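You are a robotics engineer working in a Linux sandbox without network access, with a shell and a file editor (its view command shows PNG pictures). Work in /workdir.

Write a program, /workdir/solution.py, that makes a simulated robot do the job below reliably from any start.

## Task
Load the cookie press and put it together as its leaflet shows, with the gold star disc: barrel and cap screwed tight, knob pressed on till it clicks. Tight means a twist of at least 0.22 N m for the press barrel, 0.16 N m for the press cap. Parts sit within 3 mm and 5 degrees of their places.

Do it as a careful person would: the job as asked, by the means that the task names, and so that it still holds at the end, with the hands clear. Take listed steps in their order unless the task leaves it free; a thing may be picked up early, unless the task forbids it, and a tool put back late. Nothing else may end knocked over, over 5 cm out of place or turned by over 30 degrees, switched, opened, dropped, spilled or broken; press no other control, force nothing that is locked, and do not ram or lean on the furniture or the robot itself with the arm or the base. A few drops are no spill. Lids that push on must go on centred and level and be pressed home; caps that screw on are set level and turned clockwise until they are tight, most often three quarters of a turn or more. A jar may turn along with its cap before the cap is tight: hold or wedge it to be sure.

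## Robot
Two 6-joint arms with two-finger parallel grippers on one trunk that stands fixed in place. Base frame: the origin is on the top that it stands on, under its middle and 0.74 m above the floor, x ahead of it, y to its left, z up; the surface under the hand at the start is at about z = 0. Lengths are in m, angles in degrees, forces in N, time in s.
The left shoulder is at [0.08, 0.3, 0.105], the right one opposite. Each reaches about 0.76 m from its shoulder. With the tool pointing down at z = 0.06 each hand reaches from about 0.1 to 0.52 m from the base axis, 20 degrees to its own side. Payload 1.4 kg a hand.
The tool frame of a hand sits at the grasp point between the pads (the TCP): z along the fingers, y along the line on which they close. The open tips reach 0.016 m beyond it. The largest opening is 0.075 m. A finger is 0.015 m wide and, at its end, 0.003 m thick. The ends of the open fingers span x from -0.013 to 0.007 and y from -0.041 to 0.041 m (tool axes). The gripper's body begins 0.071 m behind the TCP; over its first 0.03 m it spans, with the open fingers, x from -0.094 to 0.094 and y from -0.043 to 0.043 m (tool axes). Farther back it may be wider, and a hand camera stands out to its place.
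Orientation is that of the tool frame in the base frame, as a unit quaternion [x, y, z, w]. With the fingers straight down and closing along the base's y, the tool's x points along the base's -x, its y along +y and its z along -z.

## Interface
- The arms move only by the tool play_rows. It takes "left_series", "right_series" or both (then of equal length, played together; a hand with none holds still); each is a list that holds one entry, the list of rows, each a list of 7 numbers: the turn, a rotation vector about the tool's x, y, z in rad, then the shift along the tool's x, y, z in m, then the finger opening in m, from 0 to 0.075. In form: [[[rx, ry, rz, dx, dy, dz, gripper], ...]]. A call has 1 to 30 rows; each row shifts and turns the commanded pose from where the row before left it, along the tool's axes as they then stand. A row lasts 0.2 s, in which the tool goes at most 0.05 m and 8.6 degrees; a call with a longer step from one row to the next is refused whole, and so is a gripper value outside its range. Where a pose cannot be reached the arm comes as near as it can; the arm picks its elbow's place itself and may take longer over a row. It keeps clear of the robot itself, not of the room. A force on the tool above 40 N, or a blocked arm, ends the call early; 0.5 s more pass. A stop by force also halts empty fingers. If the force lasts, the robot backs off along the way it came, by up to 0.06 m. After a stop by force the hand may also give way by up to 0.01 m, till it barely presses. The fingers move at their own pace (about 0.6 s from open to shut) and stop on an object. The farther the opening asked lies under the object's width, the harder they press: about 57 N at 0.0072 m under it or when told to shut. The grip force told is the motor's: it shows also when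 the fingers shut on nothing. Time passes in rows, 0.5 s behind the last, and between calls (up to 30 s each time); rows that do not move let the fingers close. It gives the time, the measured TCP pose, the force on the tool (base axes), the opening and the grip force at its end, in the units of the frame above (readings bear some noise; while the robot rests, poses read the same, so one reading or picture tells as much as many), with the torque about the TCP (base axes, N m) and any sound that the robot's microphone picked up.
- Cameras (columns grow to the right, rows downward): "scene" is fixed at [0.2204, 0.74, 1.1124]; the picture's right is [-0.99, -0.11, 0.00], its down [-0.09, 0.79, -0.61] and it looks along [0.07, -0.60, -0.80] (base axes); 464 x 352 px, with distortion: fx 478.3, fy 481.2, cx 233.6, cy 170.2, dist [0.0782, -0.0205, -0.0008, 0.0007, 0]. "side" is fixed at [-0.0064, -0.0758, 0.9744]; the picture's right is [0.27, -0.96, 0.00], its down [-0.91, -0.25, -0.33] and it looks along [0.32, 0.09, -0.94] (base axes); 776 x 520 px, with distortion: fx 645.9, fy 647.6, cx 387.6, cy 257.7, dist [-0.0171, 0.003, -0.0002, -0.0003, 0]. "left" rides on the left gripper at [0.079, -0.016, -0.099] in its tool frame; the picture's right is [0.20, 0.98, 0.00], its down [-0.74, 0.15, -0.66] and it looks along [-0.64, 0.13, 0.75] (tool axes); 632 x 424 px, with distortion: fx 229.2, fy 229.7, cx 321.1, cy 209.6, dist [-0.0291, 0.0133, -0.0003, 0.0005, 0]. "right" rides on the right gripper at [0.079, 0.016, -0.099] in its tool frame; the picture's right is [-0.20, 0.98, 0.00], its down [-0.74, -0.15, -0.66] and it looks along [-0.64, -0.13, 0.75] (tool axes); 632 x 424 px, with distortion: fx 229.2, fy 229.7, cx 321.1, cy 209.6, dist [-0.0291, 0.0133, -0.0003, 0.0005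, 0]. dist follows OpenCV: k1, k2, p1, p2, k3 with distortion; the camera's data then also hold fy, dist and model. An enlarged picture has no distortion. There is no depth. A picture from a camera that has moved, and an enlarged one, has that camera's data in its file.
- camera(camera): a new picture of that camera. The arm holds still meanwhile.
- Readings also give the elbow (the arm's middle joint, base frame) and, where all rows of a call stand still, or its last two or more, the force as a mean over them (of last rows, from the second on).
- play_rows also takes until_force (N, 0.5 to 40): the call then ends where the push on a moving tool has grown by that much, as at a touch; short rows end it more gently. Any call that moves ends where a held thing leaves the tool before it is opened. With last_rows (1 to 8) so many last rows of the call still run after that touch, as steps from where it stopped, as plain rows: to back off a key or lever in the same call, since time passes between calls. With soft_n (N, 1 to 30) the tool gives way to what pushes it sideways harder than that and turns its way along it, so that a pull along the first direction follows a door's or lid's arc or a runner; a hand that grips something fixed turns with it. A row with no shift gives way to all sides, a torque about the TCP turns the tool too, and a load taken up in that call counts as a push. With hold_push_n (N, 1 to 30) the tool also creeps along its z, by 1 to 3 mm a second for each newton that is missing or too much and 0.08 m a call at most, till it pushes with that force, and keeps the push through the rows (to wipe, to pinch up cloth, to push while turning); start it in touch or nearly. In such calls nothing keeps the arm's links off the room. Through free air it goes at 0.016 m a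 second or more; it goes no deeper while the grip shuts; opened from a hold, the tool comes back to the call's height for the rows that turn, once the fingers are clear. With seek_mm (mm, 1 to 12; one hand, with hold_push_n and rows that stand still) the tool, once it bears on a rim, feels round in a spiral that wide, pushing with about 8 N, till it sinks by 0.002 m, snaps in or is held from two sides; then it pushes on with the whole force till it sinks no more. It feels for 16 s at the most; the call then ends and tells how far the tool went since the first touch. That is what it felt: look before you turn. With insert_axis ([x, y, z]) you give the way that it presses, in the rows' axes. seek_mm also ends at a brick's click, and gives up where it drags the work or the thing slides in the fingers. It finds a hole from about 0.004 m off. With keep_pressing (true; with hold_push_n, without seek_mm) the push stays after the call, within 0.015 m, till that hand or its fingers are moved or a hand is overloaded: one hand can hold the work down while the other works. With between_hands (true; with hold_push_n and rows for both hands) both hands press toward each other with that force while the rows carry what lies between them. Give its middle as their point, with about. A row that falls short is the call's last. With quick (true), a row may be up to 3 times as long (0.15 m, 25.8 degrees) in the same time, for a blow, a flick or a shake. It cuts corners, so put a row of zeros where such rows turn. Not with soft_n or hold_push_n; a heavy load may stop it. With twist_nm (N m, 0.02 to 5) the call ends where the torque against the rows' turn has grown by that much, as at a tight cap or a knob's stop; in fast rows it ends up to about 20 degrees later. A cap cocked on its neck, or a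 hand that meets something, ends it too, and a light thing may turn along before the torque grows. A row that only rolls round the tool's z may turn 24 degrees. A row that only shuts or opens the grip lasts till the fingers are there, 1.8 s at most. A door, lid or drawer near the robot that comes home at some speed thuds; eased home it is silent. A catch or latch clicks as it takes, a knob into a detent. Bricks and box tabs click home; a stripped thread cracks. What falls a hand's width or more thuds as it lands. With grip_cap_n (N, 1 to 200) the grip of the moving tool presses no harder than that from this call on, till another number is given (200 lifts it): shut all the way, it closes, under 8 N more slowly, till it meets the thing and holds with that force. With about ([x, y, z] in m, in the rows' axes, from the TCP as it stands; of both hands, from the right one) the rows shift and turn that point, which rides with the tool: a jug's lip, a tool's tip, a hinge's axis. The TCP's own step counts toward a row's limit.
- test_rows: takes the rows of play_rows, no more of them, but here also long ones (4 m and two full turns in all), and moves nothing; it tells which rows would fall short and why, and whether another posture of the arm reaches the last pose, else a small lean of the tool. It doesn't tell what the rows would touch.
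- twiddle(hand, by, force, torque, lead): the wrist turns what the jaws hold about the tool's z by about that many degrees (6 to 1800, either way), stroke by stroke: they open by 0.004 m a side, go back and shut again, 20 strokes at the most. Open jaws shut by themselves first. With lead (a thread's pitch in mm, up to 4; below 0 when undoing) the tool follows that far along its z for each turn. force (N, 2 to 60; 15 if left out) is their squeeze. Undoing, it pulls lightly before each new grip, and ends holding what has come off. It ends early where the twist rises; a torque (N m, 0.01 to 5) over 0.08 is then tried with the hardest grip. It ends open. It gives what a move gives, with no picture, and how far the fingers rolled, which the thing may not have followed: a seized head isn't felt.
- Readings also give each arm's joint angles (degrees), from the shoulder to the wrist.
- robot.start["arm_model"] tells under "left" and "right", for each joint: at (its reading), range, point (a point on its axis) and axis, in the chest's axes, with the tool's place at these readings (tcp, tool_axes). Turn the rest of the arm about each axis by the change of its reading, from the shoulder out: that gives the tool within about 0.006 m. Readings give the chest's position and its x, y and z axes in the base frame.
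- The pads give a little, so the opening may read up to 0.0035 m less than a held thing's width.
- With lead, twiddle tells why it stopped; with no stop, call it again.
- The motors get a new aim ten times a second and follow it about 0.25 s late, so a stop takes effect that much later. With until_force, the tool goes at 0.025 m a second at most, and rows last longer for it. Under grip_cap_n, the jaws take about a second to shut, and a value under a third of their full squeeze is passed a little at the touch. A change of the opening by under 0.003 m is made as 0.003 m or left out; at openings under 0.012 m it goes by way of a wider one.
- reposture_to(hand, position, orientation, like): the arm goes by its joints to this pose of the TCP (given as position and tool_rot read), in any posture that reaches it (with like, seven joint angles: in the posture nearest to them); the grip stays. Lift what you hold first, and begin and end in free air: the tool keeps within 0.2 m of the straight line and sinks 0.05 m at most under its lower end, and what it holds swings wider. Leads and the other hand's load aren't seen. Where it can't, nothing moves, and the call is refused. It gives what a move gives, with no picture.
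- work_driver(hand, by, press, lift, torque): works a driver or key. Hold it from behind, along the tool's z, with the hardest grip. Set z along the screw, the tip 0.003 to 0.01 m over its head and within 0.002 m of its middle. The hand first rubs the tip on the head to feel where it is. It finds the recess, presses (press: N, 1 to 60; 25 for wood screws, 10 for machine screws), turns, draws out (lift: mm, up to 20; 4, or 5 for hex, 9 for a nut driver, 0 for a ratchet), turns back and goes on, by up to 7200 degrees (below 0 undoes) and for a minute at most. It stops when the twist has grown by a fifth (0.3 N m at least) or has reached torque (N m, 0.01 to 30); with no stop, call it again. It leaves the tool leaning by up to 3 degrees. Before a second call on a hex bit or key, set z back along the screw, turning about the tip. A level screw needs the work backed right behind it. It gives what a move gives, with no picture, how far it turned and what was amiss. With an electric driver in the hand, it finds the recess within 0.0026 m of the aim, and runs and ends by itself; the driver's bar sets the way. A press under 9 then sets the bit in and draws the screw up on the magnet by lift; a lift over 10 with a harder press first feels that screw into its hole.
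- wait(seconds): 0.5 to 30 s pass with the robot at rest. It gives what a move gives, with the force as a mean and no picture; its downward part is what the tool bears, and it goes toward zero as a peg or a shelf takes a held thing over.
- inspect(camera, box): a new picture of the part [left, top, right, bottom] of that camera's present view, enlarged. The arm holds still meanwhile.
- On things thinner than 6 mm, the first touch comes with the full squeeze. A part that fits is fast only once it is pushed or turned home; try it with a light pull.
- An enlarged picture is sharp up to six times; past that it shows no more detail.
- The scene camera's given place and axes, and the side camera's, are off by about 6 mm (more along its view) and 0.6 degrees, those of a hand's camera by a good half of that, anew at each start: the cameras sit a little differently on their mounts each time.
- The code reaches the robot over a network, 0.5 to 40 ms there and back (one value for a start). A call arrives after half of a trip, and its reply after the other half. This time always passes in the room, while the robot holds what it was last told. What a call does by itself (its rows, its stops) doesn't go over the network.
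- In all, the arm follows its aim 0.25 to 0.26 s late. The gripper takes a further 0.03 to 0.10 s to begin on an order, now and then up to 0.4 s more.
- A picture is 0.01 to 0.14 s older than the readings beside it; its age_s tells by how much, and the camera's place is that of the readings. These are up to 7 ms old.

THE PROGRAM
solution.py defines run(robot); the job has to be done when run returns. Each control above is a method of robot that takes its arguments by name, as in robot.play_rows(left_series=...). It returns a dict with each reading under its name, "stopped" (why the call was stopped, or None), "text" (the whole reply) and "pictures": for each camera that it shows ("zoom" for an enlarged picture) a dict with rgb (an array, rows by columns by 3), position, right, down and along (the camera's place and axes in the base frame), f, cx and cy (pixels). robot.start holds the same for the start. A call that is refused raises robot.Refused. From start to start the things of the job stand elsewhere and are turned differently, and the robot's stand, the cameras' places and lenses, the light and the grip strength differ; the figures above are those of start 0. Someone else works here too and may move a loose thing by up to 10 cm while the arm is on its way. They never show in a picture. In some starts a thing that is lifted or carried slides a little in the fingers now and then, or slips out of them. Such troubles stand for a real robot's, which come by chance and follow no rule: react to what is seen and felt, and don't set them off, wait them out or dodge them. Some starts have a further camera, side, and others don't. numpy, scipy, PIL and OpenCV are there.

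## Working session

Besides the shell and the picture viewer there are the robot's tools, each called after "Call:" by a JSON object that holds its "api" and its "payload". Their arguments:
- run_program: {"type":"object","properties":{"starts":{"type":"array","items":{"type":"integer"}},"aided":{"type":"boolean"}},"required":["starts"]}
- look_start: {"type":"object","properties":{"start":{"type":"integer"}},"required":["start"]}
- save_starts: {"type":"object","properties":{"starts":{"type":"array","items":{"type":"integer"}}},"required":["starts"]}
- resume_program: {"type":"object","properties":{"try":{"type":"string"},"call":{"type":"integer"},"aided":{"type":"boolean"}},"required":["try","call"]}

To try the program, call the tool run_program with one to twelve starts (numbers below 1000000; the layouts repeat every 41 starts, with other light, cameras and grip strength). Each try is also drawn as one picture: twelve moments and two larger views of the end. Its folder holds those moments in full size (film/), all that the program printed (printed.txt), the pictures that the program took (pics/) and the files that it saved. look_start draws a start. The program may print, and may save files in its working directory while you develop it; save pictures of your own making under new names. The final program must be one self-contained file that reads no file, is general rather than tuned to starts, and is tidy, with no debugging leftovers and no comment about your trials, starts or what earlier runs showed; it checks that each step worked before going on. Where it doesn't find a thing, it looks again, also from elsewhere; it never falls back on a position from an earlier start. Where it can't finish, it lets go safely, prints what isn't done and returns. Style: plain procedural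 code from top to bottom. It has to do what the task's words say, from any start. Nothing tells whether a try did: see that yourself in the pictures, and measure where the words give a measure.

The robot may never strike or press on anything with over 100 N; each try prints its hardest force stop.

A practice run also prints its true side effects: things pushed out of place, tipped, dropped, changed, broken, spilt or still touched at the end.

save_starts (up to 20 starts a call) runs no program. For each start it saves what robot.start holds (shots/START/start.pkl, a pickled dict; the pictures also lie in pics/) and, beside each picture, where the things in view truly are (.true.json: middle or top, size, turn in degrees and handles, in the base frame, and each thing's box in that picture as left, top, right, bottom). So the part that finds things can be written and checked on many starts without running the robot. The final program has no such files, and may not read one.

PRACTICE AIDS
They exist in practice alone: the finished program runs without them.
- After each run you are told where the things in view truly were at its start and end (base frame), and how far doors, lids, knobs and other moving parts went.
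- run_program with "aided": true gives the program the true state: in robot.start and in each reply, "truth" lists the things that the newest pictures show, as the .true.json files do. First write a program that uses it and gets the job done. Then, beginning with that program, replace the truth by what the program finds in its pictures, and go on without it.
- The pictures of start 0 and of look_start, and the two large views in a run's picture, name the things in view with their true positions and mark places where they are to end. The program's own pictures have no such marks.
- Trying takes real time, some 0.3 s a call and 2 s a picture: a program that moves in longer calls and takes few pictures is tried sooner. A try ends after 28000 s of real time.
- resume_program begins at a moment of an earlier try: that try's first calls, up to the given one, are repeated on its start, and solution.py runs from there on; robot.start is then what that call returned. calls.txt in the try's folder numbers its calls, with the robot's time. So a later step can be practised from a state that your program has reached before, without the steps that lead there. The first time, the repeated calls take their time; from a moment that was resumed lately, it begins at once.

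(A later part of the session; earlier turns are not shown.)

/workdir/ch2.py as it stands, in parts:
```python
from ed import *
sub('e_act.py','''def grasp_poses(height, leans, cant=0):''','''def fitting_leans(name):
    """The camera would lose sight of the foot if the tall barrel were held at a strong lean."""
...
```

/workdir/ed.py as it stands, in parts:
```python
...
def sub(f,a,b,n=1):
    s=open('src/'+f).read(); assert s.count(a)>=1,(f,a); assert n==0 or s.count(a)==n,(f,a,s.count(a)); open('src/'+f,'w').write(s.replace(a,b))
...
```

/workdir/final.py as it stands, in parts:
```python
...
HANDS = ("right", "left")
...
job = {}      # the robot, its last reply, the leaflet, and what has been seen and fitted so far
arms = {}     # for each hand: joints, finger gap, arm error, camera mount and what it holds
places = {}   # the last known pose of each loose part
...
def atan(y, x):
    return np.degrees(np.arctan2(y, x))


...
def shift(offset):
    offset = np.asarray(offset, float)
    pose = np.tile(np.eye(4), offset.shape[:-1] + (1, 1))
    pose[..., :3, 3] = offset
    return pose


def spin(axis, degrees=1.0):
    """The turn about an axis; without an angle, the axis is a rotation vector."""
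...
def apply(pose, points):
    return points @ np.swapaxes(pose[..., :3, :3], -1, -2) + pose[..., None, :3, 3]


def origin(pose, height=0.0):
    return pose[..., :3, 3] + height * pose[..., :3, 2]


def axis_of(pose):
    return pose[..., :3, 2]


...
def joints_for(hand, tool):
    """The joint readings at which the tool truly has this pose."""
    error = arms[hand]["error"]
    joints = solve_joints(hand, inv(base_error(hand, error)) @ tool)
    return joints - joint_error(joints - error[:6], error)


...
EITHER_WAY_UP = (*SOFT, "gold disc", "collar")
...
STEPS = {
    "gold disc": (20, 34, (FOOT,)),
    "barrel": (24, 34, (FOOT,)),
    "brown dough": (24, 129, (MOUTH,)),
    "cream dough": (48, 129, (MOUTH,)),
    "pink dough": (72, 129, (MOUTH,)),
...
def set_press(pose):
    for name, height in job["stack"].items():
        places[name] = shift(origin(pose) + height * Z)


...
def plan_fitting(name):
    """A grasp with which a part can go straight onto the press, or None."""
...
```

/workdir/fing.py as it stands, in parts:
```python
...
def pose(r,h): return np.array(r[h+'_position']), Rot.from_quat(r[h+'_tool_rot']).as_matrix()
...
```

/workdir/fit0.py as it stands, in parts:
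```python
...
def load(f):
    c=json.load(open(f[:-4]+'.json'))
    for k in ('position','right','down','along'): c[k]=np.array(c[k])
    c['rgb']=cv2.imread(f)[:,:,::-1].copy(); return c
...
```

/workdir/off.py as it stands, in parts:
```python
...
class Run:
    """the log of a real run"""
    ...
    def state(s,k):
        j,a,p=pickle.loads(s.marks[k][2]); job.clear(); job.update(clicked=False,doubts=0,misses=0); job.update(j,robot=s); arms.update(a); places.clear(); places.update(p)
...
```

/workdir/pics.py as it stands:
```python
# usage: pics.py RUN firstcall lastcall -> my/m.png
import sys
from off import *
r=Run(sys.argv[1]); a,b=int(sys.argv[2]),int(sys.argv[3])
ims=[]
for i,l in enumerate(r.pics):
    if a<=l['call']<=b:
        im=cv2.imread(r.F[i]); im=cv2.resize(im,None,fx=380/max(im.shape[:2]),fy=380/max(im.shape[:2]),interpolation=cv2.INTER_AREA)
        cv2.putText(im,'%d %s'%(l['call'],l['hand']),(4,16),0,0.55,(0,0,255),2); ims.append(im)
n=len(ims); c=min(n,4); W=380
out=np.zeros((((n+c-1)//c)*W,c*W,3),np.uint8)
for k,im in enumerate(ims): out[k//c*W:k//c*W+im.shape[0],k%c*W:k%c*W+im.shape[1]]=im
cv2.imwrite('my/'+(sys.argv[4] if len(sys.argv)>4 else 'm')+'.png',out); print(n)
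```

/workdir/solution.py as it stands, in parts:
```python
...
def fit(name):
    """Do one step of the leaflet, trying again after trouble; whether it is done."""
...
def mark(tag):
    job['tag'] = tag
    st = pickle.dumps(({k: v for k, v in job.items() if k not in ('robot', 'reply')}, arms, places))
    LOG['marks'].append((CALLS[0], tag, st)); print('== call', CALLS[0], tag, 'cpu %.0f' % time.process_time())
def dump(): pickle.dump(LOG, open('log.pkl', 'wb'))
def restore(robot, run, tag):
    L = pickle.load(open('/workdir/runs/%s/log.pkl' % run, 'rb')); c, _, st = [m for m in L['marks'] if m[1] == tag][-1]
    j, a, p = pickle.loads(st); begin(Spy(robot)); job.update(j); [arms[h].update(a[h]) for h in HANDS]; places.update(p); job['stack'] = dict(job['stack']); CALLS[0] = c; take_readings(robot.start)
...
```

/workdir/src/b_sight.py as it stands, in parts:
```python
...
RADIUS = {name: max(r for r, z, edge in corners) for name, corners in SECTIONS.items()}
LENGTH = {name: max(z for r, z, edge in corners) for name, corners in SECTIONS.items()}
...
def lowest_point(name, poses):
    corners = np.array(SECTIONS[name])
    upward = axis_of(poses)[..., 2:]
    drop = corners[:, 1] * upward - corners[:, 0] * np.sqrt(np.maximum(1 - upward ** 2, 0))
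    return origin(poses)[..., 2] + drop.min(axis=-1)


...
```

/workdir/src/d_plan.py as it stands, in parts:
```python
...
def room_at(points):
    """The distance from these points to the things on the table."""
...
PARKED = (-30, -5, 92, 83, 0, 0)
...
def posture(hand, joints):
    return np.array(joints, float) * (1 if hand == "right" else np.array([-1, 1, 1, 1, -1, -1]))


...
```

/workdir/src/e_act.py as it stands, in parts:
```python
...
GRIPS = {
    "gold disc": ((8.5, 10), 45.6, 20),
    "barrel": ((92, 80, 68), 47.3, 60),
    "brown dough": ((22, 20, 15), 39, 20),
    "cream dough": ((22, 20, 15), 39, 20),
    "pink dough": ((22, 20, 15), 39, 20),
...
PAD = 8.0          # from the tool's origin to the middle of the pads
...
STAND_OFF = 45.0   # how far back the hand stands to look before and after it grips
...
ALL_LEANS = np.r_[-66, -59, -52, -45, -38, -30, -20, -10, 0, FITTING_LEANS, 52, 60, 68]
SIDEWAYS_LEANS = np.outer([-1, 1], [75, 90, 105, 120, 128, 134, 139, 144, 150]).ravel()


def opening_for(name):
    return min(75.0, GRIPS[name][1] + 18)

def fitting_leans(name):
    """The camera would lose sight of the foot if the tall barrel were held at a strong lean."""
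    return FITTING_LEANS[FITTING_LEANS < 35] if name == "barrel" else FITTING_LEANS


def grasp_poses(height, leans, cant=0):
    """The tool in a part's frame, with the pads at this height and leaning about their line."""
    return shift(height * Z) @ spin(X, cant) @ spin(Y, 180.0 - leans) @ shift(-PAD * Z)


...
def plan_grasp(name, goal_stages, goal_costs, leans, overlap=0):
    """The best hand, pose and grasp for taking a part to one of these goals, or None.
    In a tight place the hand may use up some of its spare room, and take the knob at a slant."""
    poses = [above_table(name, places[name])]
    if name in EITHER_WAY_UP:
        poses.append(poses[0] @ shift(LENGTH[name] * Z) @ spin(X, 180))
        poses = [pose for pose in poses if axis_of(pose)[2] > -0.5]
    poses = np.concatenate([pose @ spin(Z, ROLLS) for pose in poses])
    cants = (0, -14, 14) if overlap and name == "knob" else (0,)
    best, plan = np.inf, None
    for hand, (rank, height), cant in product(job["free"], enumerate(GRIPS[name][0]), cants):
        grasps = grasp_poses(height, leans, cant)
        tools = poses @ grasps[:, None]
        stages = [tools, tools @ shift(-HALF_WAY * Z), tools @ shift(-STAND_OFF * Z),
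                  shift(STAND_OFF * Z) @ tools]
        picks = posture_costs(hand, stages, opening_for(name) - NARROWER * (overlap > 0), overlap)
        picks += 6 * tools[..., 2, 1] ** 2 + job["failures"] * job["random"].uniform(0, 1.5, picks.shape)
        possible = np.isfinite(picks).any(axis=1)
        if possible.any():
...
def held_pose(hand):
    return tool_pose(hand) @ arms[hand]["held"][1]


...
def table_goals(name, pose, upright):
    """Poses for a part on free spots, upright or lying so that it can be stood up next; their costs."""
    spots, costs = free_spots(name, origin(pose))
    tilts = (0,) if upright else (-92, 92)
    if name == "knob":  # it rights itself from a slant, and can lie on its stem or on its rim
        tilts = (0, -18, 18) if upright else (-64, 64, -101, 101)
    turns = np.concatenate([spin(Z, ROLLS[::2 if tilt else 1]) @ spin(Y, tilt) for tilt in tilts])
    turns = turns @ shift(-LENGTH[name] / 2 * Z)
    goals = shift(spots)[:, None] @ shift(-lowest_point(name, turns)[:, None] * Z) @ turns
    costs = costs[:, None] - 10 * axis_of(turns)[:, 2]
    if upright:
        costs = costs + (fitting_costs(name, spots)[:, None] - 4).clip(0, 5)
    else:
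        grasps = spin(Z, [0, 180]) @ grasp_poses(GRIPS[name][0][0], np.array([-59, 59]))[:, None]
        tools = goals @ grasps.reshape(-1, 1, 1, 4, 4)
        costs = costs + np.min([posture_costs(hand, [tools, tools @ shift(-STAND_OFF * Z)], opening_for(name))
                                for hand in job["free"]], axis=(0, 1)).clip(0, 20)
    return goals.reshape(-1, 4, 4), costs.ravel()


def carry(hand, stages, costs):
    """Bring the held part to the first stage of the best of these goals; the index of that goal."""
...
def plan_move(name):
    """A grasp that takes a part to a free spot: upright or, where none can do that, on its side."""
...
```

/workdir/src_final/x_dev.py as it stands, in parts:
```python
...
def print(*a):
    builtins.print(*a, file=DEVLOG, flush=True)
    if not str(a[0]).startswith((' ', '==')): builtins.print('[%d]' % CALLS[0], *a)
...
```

```bash
cd /workdir && cp -r src src_076 && cat ed.py && cat > t90.py <<'EOF'
from off import *
seen=pickle.load(open('seen_runs.pkl','rb'))
print(sorted(seen.items()))
import collections
for n,d in sorted(seen.items()):
    r=Run(d); r.state(1)
    print(n%41,d,[(k,round(float(np.degrees(np.arccos(axis_of(p)[2]))))) for k,p in places.items() if axis_of(p)[2]<0.9 and not (k in EITHER_WAY_UP and axis_of(p)[2]<-0.9)])
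EOF
python3 t90.py 2>&1 | cut -c1-1500; cat src/x_dev.py src/y_run.py; cat x_exp.py | head -30
```

```text
import re
def sub(f,a,b,n=1):
    s=open('src/'+f).read(); assert s.count(a)>=1,(f,a); assert n==0 or s.count(a)==n,(f,a,s.count(a)); open('src/'+f,'w').write(s.replace(a,b))
def fun(f,name,new):
    """replace a whole top-level function"""
    s=open('src/'+f).read(); m=re.search(r'^def %s\(.*?(?=^\S|\Z)'%name,s,re.S|re.M) ; 
    m=re.search(r'^def %s\([^\n]*\n(?:(?:[ \t][^\n]*)?\n)*'%name,s,re.M); assert m,(f,name)
    tail=m.group(0)[len(m.group(0).rstrip('\n')):]
    open('src/'+f,'w').write(s[:m.start()]+((new.strip('\n')+tail) if new.strip() else '')+s[m.end():])
[(34, '074_start34'), (35, '074_start35'), (38, '074_start38'), (39, '074_start39'), (41, '064_start41'), (43, '056_start43'), (46, '056_start46'), (52, '064_start52'), (59, '064_start59'), (60, '064_start60'), (63, '065_start63'), (66, '056_start66'), (68, '064_start68'), (70, '056_start70'), (82, '068_start82'), (83, '068_start83'), (84, '068_start84'), (85, '068_start85'), (86, '068_start86'), (87, '068_start87'), (88, '068_start88'), (89, '068_start89'), (90, '068_start90'), (91, '068_start91'), (92, '068_start92'), (93, '065_start93'), (94, '068_start94'), (95, '072_start95'), (96, '072_start96'), (97, '072_start97'), (98, '065_start98'), (99, '072_start99'), (100, '072_start100'), (101, '072_start101'), (102, '072_start102'), (103, '072_start103'), (104, '065_start104'), (105, '072_start105'), (106, '072_start106'), (107, '065_start107'), (108, '072_start108'), (109, '065_start109'), (110, '072_start110')]
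34 074_start34 [('barrel', 94)]
35 074_start35 [('barrel', 92), ('plunger', 103)]
38 074_start38 []
39 074_start39 [('barrel', 91)]
0 064_start41 [('brown dough', 28), ('barrel', 92)]
2 056_start43 [('barrel', 92)]
5 056_start46 [('barrel', 86), ('knob', 93)]
11 064_start52 [('barrel', 86)]
18 064_start59 [('barrel', 92)]
19 064_start60 [('barrel', 85), ('knob', 38)]
22 065_start63 [('barrel', 91)]
25 056_start66 [('barrel', 93)]
27 064_start68 [('barrel', 95)]
29 056_start70 [('barrel', 93)]
0 068_start82 [('brown dough', 28), ('barrel', 92)]
1 068_start83 [('barrel', 92)]
2 068_start84 [('barrel', 91)]
3 068_start85 [('barrel', 90), ('knob', 180)]
4 068_start86 [('barrel', 92)]
5 068_start87 [('barrel', 86), ('knob', 94)]
6 068_start88 [('barrel', 91)]
7 068_start89 [('barrel', 91)]
8 068_start90 [('barrel', 92), ('knob', 26)]
9 068_start91 [('barrel', 100)]
10 068_start92 [('barrel', 93)]
11 065_start93 [('barrel', 86)]
12 068_start94 []
13 072_start95 [('barrel', 92)]
14 072_start96 [('barrel', 91)]
15 072_start97 [('barrel', 93), ('knob', 94)]
16 065_start98 [('barrel', 92)]
17 072_start99 [('barrel', 83)]
18 072_start100 [('barrel', 92)]
19 072_start101 [('barrel', 85), ('knob', 61)]
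20 072_start102 [('barrel', 81)]
21 072_start103 [('brown dough', 27), ('barrel', 91)]
22 065_start104 [('barrel', 90)]
23 072_start105 [('brown dough', 26), ('barrel', 90)]
24 072_start106 [('barrel', 93)]
25 065_start107 [('barrel', 93)]
26 072_start108 [('pink dough', 28), ('barrel', 92)]
27 065_start109 [('barrel', 95)]
28 072_start110 [('barrel', 91)]


# ---- development only
import pickle, time, traceback
np.set_printoptions(precision=2, suppress=True, linewidth=200)
LOG = {"pics": [], "plays": [], "marks": []}
CALLS = [0]
import builtins
DEVLOG = open('dev.txt', 'w')
def print(*a):
    builtins.print(*a, file=DEVLOG, flush=True)
    if not str(a[0]).startswith((' ', '==')): builtins.print('[%d]' % CALLS[0], *a)
class Spy:
    def __init__(s, r): s.r = r; s.start = r.start; s.Refused = r.Refused
    def __getattr__(s, k):
        f = getattr(s.r, k)
        def g(**kw):
            CALLS[0] += 1; r = f(**kw)
            if k == 'inspect':
                z = r['pictures']['zoom']; h = kw['camera']
                LOG['pics'].append(dict(call=CALLS[0], hand=h, box=kw['box'], q=arms[h]['joints'], gap=arms[h]['gap'], f=z['f'], cx=z['cx'], cy=z['cy'], tag=job.get('tag'), foot=places.get('foot'), held=arms[h]['held'], truth=r.get('truth'), by=[f.name for f in traceback.extract_stack()[-7:-1]]))
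            else:
                LOG['plays'].append((CALLS[0], k, kw, {a: b for a, b in r.items() if a != 'pictures'}))
                if r.get('stopped') or r.get('heard') or 'short' in r.get('text', '') and k != 'test_rows': print('  [%d] %s | %s' % (CALLS[0], r.get('stopped'), notes(r)))
            return r
        return g
def mark(tag):
    job['tag'] = tag
    st = pickle.dumps(({k: v for k, v in job.items() if k not in ('robot', 'reply')}, arms, places))
    LOG['marks'].append((CALLS[0], tag, st)); print('== call', CALLS[0], tag, 'cpu %.0f' % time.process_time())
def dump(): pickle.dump(LOG, open('log.pkl', 'wb'))
def restore(robot, run, tag):
    L = pickle.load(open('/workdir/runs/%s/log.pkl' % run, 'rb')); c, _, st = [m for m in L['marks'] if m[1] == tag][-1]
    j, a, p = pickle.loads(st); begin(Spy(robot)); job.update(j); [arms[h].update(a[h]) for h in HANDS]; places.update(p); job['stack'] = dict(job['stack']); CALLS[0] = c; take_readings(robot.start)
def show(hand, tag=''):
    r = job['reply']; T = tool_pose(hand)
    print('   ', tag, 'tcp', origin(T).round(1), 'Fz', r[hand + '_ft_force'][2], 'Mz', r[hand + '_wrist_torque'][2], 'load', load_at(hand, origin(T, PAD)), notes(r))
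def peek(point, half=22, cam='scene'):
    p = job['robot'].r.start['pictures'].get(cam) if 'pictures' in job['robot'].r.start else None
    c = dict(scene=([220.4, 740, 1112.4], [-0.99, -0.11, 0], [-0.09, 0.79, -0.61], [0.07, -0.6, -0.8], 479, 233.6, 170.2), side=([-6.4, -75.8, 974.4], [.27, -.96, 0], [-.91, -.25, -.33], [.32, .09, -.94], 646, 387.6, 257.7))[cam]
    d = np.array(point) - c[0]; z = d @ c[3]; u, v = c[5] + c[4] * (d @ c[1]) / z, c[6] + c[4] * (d @ c[2]) / z
    CALLS[0] += 1; z = job['robot'].r.inspect(camera=cam, box=[int(u - 1.4 * half), int(v - half), int(u + 1.4 * half), int(v + half)])['pictures']['zoom']
    cv2.imwrite('peek%04d.png' % CALLS[0], z['rgb'][:, :, ::-1])
def notes(r): return ' / '.join(l for l in r['text'].split('\n') if not l.startswith(('time:', 'left_', 'right_', 'chest')) and 'joints allow' not in l)[:260]
real_run = run
def run(robot):
    try: real_run(Spy(robot))
    except Exception: print(traceback.format_exc()[-700:])
    mark('end'); dump()
def run(robot):
    try:
        restore(robot, '068_start82', 'surveyed')
        for h in HANDS: arms[h]['command'] = arms[h]['joints']; arms[h]['opening'] = round(arms[h]['gap'], 1)
        job['busy'] = 'left'; places.pop('gold disc'); set_press(shift([349.7, -5.0, 1.1]))
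        print(gets_seated('left', 'gold disc'))
    except Exception: builtins.print(traceback.format_exc()[-900:])
    dump()
```

```bash
cd /workdir && cat > e120.py <<'EOF'
from ed import *
sub('e_act.py','''SIDEWAYS_LEANS = np.outer([-1, 1], [75, 90, 105, 120, 128, 134, 139, 144, 150]).ravel()
''','''SIDEWAYS_LEANS = np.outer([-1, 1], [75, 90, 105, 120, 128, 134, 139, 144, 150]).ravel()
# The tilts at which a part may be let go: those from which it rights itself, and those at which it lies.
TILTS = {"knob": ((0, -18, 18), (-64, 64, -101, 101)), "plunger": ((0, -20, 20, -28, 28), (-103, 103))}
''')
sub('e_act.py','''def fitting_leans(name):''','''def grip_heights(name, is_lying):
    """The rod of a lying plunger leaves room for the fingertips only near the piston."""
    return (28, 38, 48) if name == "plunger" and is_lying else GRIPS[name][0]


def fitting_leans(name):''')
sub('e_act.py','''    best, plan = np.inf, None
    for hand, (rank, height), cant in product(job["free"], enumerate(GRIPS[name][0]), cants):''','''    heights = grip_heights(name, axis_of(places[name])[2] < 0.5)
    best, plan = np.inf, None
    for hand, (rank, height), cant in product(job["free"], enumerate(heights), cants):''')
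sub('e_act.py','''    tilts = (0,) if upright else (-92, 92)
    if name == "knob":  # it rights itself from a slant, and can lie on its stem or on its rim
        tilts = (0, -18, 18) if upright else (-64, 64, -101, 101)
''','''    tilts = TILTS.get(name, ((0,), (-92, 92)))[not upright]
''')
sub('e_act.py','''        grasps = spin(Z, [0, 180]) @ grasp_poses(GRIPS[name][0][0], np.array([-59, 59]))[:, None]
''','''        leans = np.array([-1, 1]) * (68 if name == "plunger" else 59)
        grasps = spin(Z, [0, 180]) @ grasp_poses(grip_heights(name, True)[0], leans)[:, None]
''')
EOF
python3 e120.py && cat > t91.py <<'EOF'
# Monte Carlo: a part lies at random; how many moves till it can be fitted?
from off import *
import builtins, off; off.travel=lambda *a:None; off.print=lambda *a:None
def print(*a):
    if not str(a[0]).startswith(' '): builtins.print(*a,flush=True)
travel=lambda *a:None
seen=pickle.load(open('seen_runs.pkl','rb'))
name=sys.argv[1].replace('_',' '); tilt=float(sys.argv[2]); rng=np.random.default_rng(int(sys.argv[3])); N=int(sys.argv[4])
order=list(STEPS)
def rest(name,goal):
    a=axis_of(goal); 
    if a[2]>0.8 or name in EITHER_WAY_UP and abs(a[2])>0.8: return shift(origin(goal)*[1,1,0])
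    if name!='plunger': return goal
    h=atan(a[1],a[0]); p=shift(origin(goal))@spin(Z,h)@spin(Y,103); return shift(-lowest_point(name,p)*Z)@p
for it in range(N):
    n,d=sorted(seen.items())[rng.integers(len(seen))]
    r=Run(d); r.state(1); job.update(failures=0,free=HANDS)
    for k in order[:order.index(name)]: places.pop(k,None); job['stack'][k]=STEPS[k][0]
    set_press(places['foot']); places.pop(name,None)
    for h in HANDS: arms[h]['post']=posture(h,PARKED)
    while 1:
        p=shift([rng.uniform(170,470),rng.uniform(-520,520),0])@spin(Z,rng.uniform(0,360))@spin(Y,tilt); p=shift(-lowest_point(name,p)*Z)@p
        pts=apply(p,np.array([(0,0,0),(0,0,LENGTH[name]/2),(0,0,LENGTH[name])]))
        if room_at(pts).min()>RADIUS[name]+15 and not (pts[:,0].min()<220 and abs(abs(pts[0,1])-300)<130): break
    places[name]=p; out=['%s h%.0f'%(origin(p)[:2].astype(int),atan(axis_of(p)[1],axis_of(p)[0]))]; t0=time.process_time()
    for k in range(6):
        plan=plan_fitting(name)
        if plan: out.append('FIT %s %.0f'%(plan[0][0],atan(plan[2][0,2],-plan[2][2,2]))); break
        try: hand,pose,grasp=plan_move(name)
        except Trouble as e: out.append(str(e)); break
        places.pop(name); arms[hand]['held']=name,inv(grasp); arms[hand]['joints']=joints_for(hand,shift(45*Z)@pose@grasp)
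        choices=[table_goals(name,held_pose(hand),u) for u in (True,False)]; goals,costs=map(np.concatenate,zip(*choices))
        try: goal=goals[carry(hand,[shift(STAND_OFF*Z)@goals,shift(2*Z)@goals],costs)]
        except Trouble as e: out.append(str(e)); break
        arms[hand]['held']=None; places[name]=rest(name,goal)
        out.append('%s %.0f@%.0f -> %s t%.0f'%(hand[0],atan(grasp[0,2],-grasp[2,2]),origin(grasp,PAD)[2],origin(goal)[:2].astype(int),np.degrees(np.arccos(axis_of(goal)[2]))))
    print(str(n),' | '.join(out),'%.0fs'%(time.process_time()-t0))
EOF
(python3 t91.py plunger 103 1 12 > o1.txt 2>&1 & python3 t91.py plunger 103 2 12 > o2.txt 2>&1; wait); cat o1.txt o2.txt | cut -c1-260
```

```text
88 [ 455 -370] h-18 | r 105@28 -> [172 -79] t103 | l -59@28 -> [170 -10] t20 | FIT r 31 2s
90 [315 499] h-14 | l 90@28 -> [289 445] t103 | l 68@28 -> [372 -47] t20 | FIT l 31 2s
39 [357 287] h-139 | l 68@28 -> [292 272] t20 | FIT r 45 1s
99 [ 445 -478] h-170 | r -59@28 -> [ 372 -432] t20 | FIT r 31 1s
105 [428 391] h170 | l -59@28 -> [362 366] t20 | FIT l 45 1s
87 [ 252 -512] h-128 | r 68@28 -> [169 -56] t28 | FIT l 31 1s
63 [361 317] h-13 | l 105@28 -> [152  79] t103 | r -59@28 -> [170 -89] t20 | FIT l 31 2s
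98 [372 435] h-62 | l 68@28 -> [337 -86] t20 | FIT l 31 1s
87 [233 344] h23 | l 90@28 -> [190   5] t103 | l 68@28 -> [157 -46] t20 | FIT l 31 2s
106 [ 288 -513] h94 | r 68@28 -> [167 -12] t20 | FIT l 31 1s
91 [321 296] h106 | l 68@28 -> [162 -26] t20 | FIT l 31 1s
86 [ 424 -390] h-96 | r 68@28 -> [162   6] t20 | FIT l 31 1s
104 [259 326] h33 | l 90@28 -> [167  99] t103 | r -59@28 -> [167 -52] t20 | FIT l 31 2s
66 [437 286] h115 | l 68@28 -> [162  -6] t20 | FIT r 24 1s
107 [373 363] h-128 | l 68@28 -> [162 -26] t20 | FIT r 31 2s
107 [354 342] h179 | l -59@28 -> [382 386] t20 | FIT l 38 1s
41 [ 200 -479] h-107 | r 68@28 -> [162   6] t20 | FIT r 31 1s
97 [306 413] h-59 | l 90@28 -> [167  99] t103 | r -59@28 -> [ 342 -406] t20 | FIT r 31 2s
87 [321 454] h-90 | l 68@28 -> [157  -6] t20 | FIT r 24 1s
84 [ 336 -476] h107 | r 68@28 -> [157 -13] t20 | FIT l 31 1s
88 [ 405 -506] h107 | r -59@28 -> [ 332 -432] t20 | FIT r 31 1s
107 [187 501] h161 | l 68@28 -> [162 -26] t20 | FIT r 31 1s
63 [ 184 -114] h132 | l -59@28 -> [357 313] t20 | FIT l 31 1s
70 [ 327 -512] h53 | r 68@28 -> [162 -93] t20 | FIT l 31 1s
```

```bash
cd /workdir && cat mk.sh && cat > x_exp.py <<'EOF'
def run(robot):
    try:
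        restore(robot, '076_start35', 'pink dough')
        for name in ('plunger',):
            print(name, fit(name)); mark(name)
    except Exception: builtins.print(traceback.format_exc()[-900:])
    dump()
EOF
sh mk.sh x_exp.py && python3 -c "import ast;ast.parse(open('solution.py').read())"
```

```text
cat src/[a-w]_*.py src/x_dev.py ${1:-src/y_run.py} > solution.py; python3 -m py_compile solution.py
```

Call:
{"api": "resume_program", "payload": {"try": "076_start35", "call": 521}}

```text
start 35: the program ran to its end; ended at 671 s after 143 calls; force stops 0; side effects: none; picture: runs/077_start35/film.png
truly, at the start (base frame, m): cookie press foot middle [0.313, -0.174, 0.017], turned -91.0 degrees; gold star disc middle [0.291, -0.029, 0.02], turned -91.0 degrees; brown dough round middle [0.138, -0.064, 0.012], turned -55.0 degrees; cream dough round middle [0.341, 0.058, 0.022], turned -115.0 degrees; pink dough round middle [0.418, -0.28, 0.017], turned 90.0 degrees; press plunger middle [0.425, -0.542, 0.012], turned 161.0 degrees; orange stop collar middle [0.3, -0.43, 0.017], turned -90.0 degrees; press barrel middle [0.219, -0.205, 0.026], turned 94.0 degrees; press cap middle [0.314, -0.359, 0.018], turned 5.0 degrees; plunger knob middle [0.223, -0.43, 0.025], turned 144.0 degrees; press parts board middle [0.305, -0.38, 0.005], turned -90.0 degrees; dough board middle [0.292, 0.011, 0.009], turned -91.0 degrees; black cross disc middle [0.373, -0.031, 0.02], turned -91.0 degrees; silver sun disc middle [0.209, -0.028, 0.02], turned -91.0 degrees; yellow t-shirt middle [0.097, -0.994, 0.026], its own corners (two of the hem, then the upper outer ends) [[-0.017, -1.015, 0.002], [0.064, -1.015, 0.001], [0.115, -0.937,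 0.004], [0.101, -0.999, 0.027]], the middle of its top edge [0.008, -0.959, 0.004], 23% lying open
truly, at the end (base frame, m): cookie press foot middle [0.308, -0.165, 0.017], turned 91.0 degrees; gold star disc middle [0.308, -0.165, 0.022], turned 71.0 degrees; brown dough round middle [0.308, -0.165, 0.036], turned -73.0 degrees; cream dough round middle [0.308, -0.166, 0.06], turned -145.0 degrees; pink dough round middle [0.307, -0.166, 0.084], turned 48.0 degrees; press plunger middle [0.309, -0.165, 0.137], turned -170.0 degrees; orange stop collar middle [0.3, -0.43, 0.017], turned -90.0 degrees; press barrel middle [0.308, -0.165, 0.076], turned -146.0 degrees; press cap middle [0.314, -0.359, 0.018], turned 5.0 degrees; plunger knob middle [0.223, -0.43, 0.025], turned 144.0 degrees; press parts board middle [0.305, -0.38, 0.005], turned -90.0 degrees; black cross disc middle [0.373, -0.031, 0.02], turned -91.0 degrees; silver sun disc middle [0.209, -0.028, 0.02], turned -91.0 degrees; dough board middle [0.292, 0.011, 0.009], turned -91.0 degrees; cookie press leaflet middle [0.569, -0.137, 0.133], turned -92.0 degrees
[664] plunger True
```

```bash
cd /workdir && cut -c1-200 runs/077_start35/dev.txt; python3 pics.py 077_start35 0 23
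```

```text
  plan plunger None inf 0
  plan plunger ('right', [-39.0, 35.0, 82.0, 53.0, -4.0, 50.0], 105, 28) 13.3 0
  see plunger 0.63 [-0.8  -0.4  -2.75] 0.5
  see plunger 0.62 [-0.07  0.17 -0.28] 0.2
  lower 12.0 [ 0.12  1.08 -9.52] [ 0.23 -0.4  -3.76  0.01 -0.07 -0.04] 0.0
  stood plunger 0.67 [ 157.98 -219.75   18.71] [-0.07  0.97 -0.23]
  plan plunger ('left', [-77.0, 26.0, 104.0, 4.0, 6.0, 8.0], -59, 28) 0.5 0
  see plunger 0.71 [-0.45 -5.48 -1.15] 0.6
  see plunger 0.73 [-2.15  0.22  0.88] 0.3
  held plunger 0.65 [-24.06   0.38  20.45] [ 0.85  0.   -0.53] was [-24.57   0.73  21.27] gap 10.1
  lower 12.0 [ 0.78 -0.74 -7.89] [-0.08 -0.89 -2.05 -0.13 -0.1   0.13] 0.0
  stood plunger 0.49 [364.45 216.34  -0.51] [-0.11 -0.14  0.98]
  found plunger [363.52 215.26  -1.77] [ 0. -0.  1.] 0.85
  plan plunger ('left', [-3.0, -10.0, 135.0, 22.0, 33.0, 43.0], 45, 58) 3.7 0
  see plunger 0.77 [ 4.05 -3.02 -0.22] 0.5
  see plunger 0.74 [-0.06  1.56  0.2 ] 0.1
  held plunger 0.7 [39.59  0.32 48.53] [-0.71  0.01 -0.71] was [40.68 -0.05 48.66] gap 9.9
  press mouth 0.73 [ 307.12 -167.57    0.84] [ 0.42 -0.25]
  aim 143 [-2.88 -4.79 -3.2 ] 0.46
  press mouth 0.68 [ 306.72 -167.37    1.39] [ 0.38 -0.32]
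  aim 143 [-0.66  0.93 -0.44] 0.11
  press mouth 0.68 [ 306.69 -167.35    1.42] [ 0.38 -0.31]
  aim 132 [  0.1   -0.18 -11.52] 0.14
  press mouth 0.66 [ 305.94 -167.04    0.7 ] [ 0.6  -0.27]
  aim 132 [ 1.46 -0.52 -1.86] 0.26
  press mouth 0.54 [ 307.83 -165.79    1.57] [0.13 0.3 ]
  aim 132 [0.63 1.7  4.96] 0.76
  press mouth 0.63 [ 307.91 -166.44    1.18] [ 0.58 -0.25]
  aim 132 [ 0.98 -1.21 -0.09] 0.3
  press mouth 0.64 [ 308.27 -166.53    1.26] [ 0.61 -0.19]
  aim 132 [ 0.52 -0.38 -1.38] 0.39
  lower 40.0 [  0.36   0.15 -35.86] [ 0.36 -0.28 -0.43 -0.12 -0.04 -0.04] 0.0
  height plunger [ 306.37 -165.69    1.68] rest 0.50 0.30 [0. 0.] part 0.55 0.26 [0. 2.]
plunger True
== call 664 plunger cpu 13Traceback (most recent call last):
  File "/workdir/pics.py", line 11, in <module>
    out=np.zeros((((n+c-1)//c)*W,c*W,3),np.uint8)
                   ~~~~~~~^^~
ZeroDivisionError: integer division or modulo by zero
```

View /workdir/my/m.png

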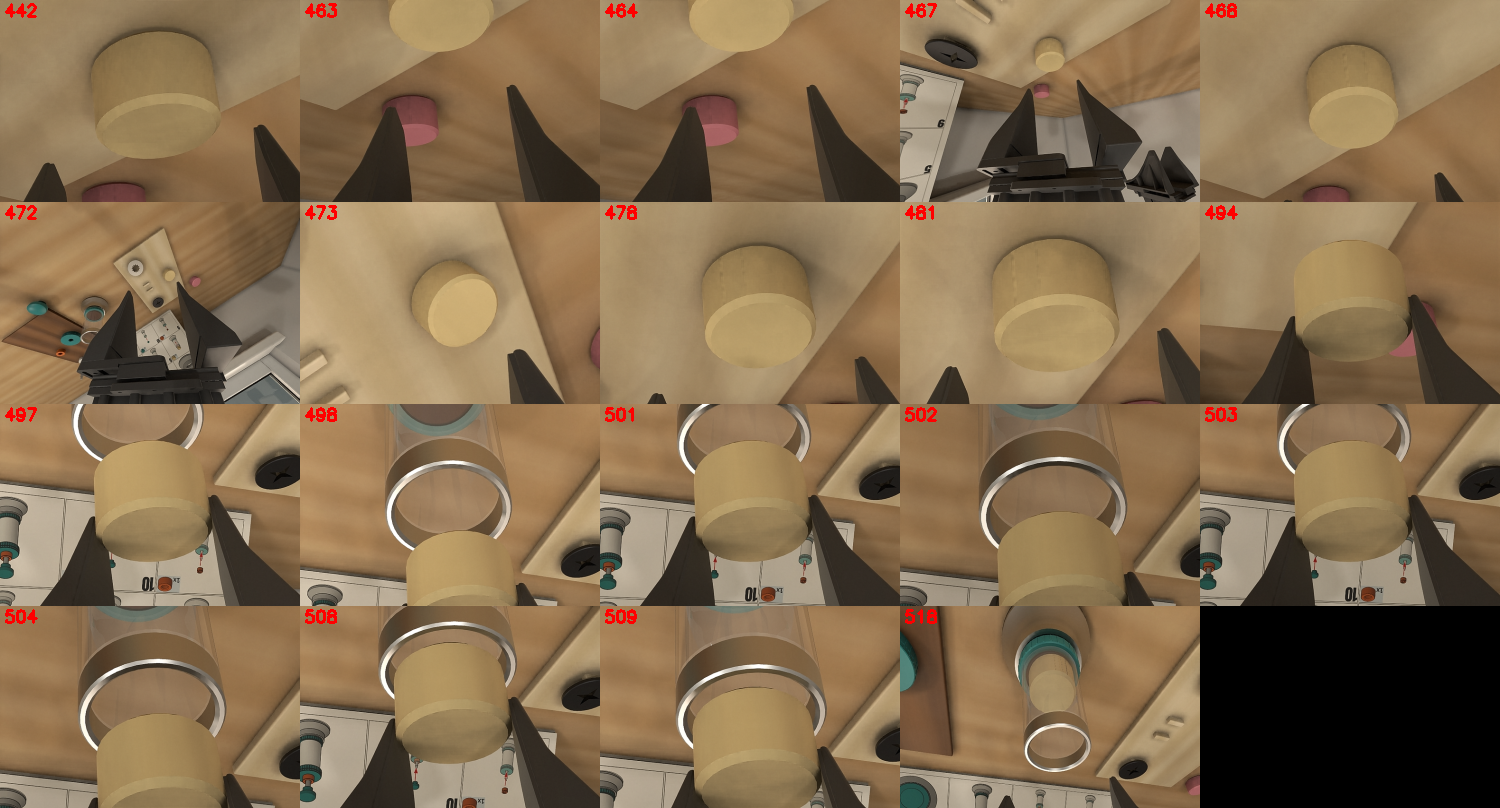

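```bash
cd /workdir && python3 pics.py 077_start35 521 630
```

```text
24
```

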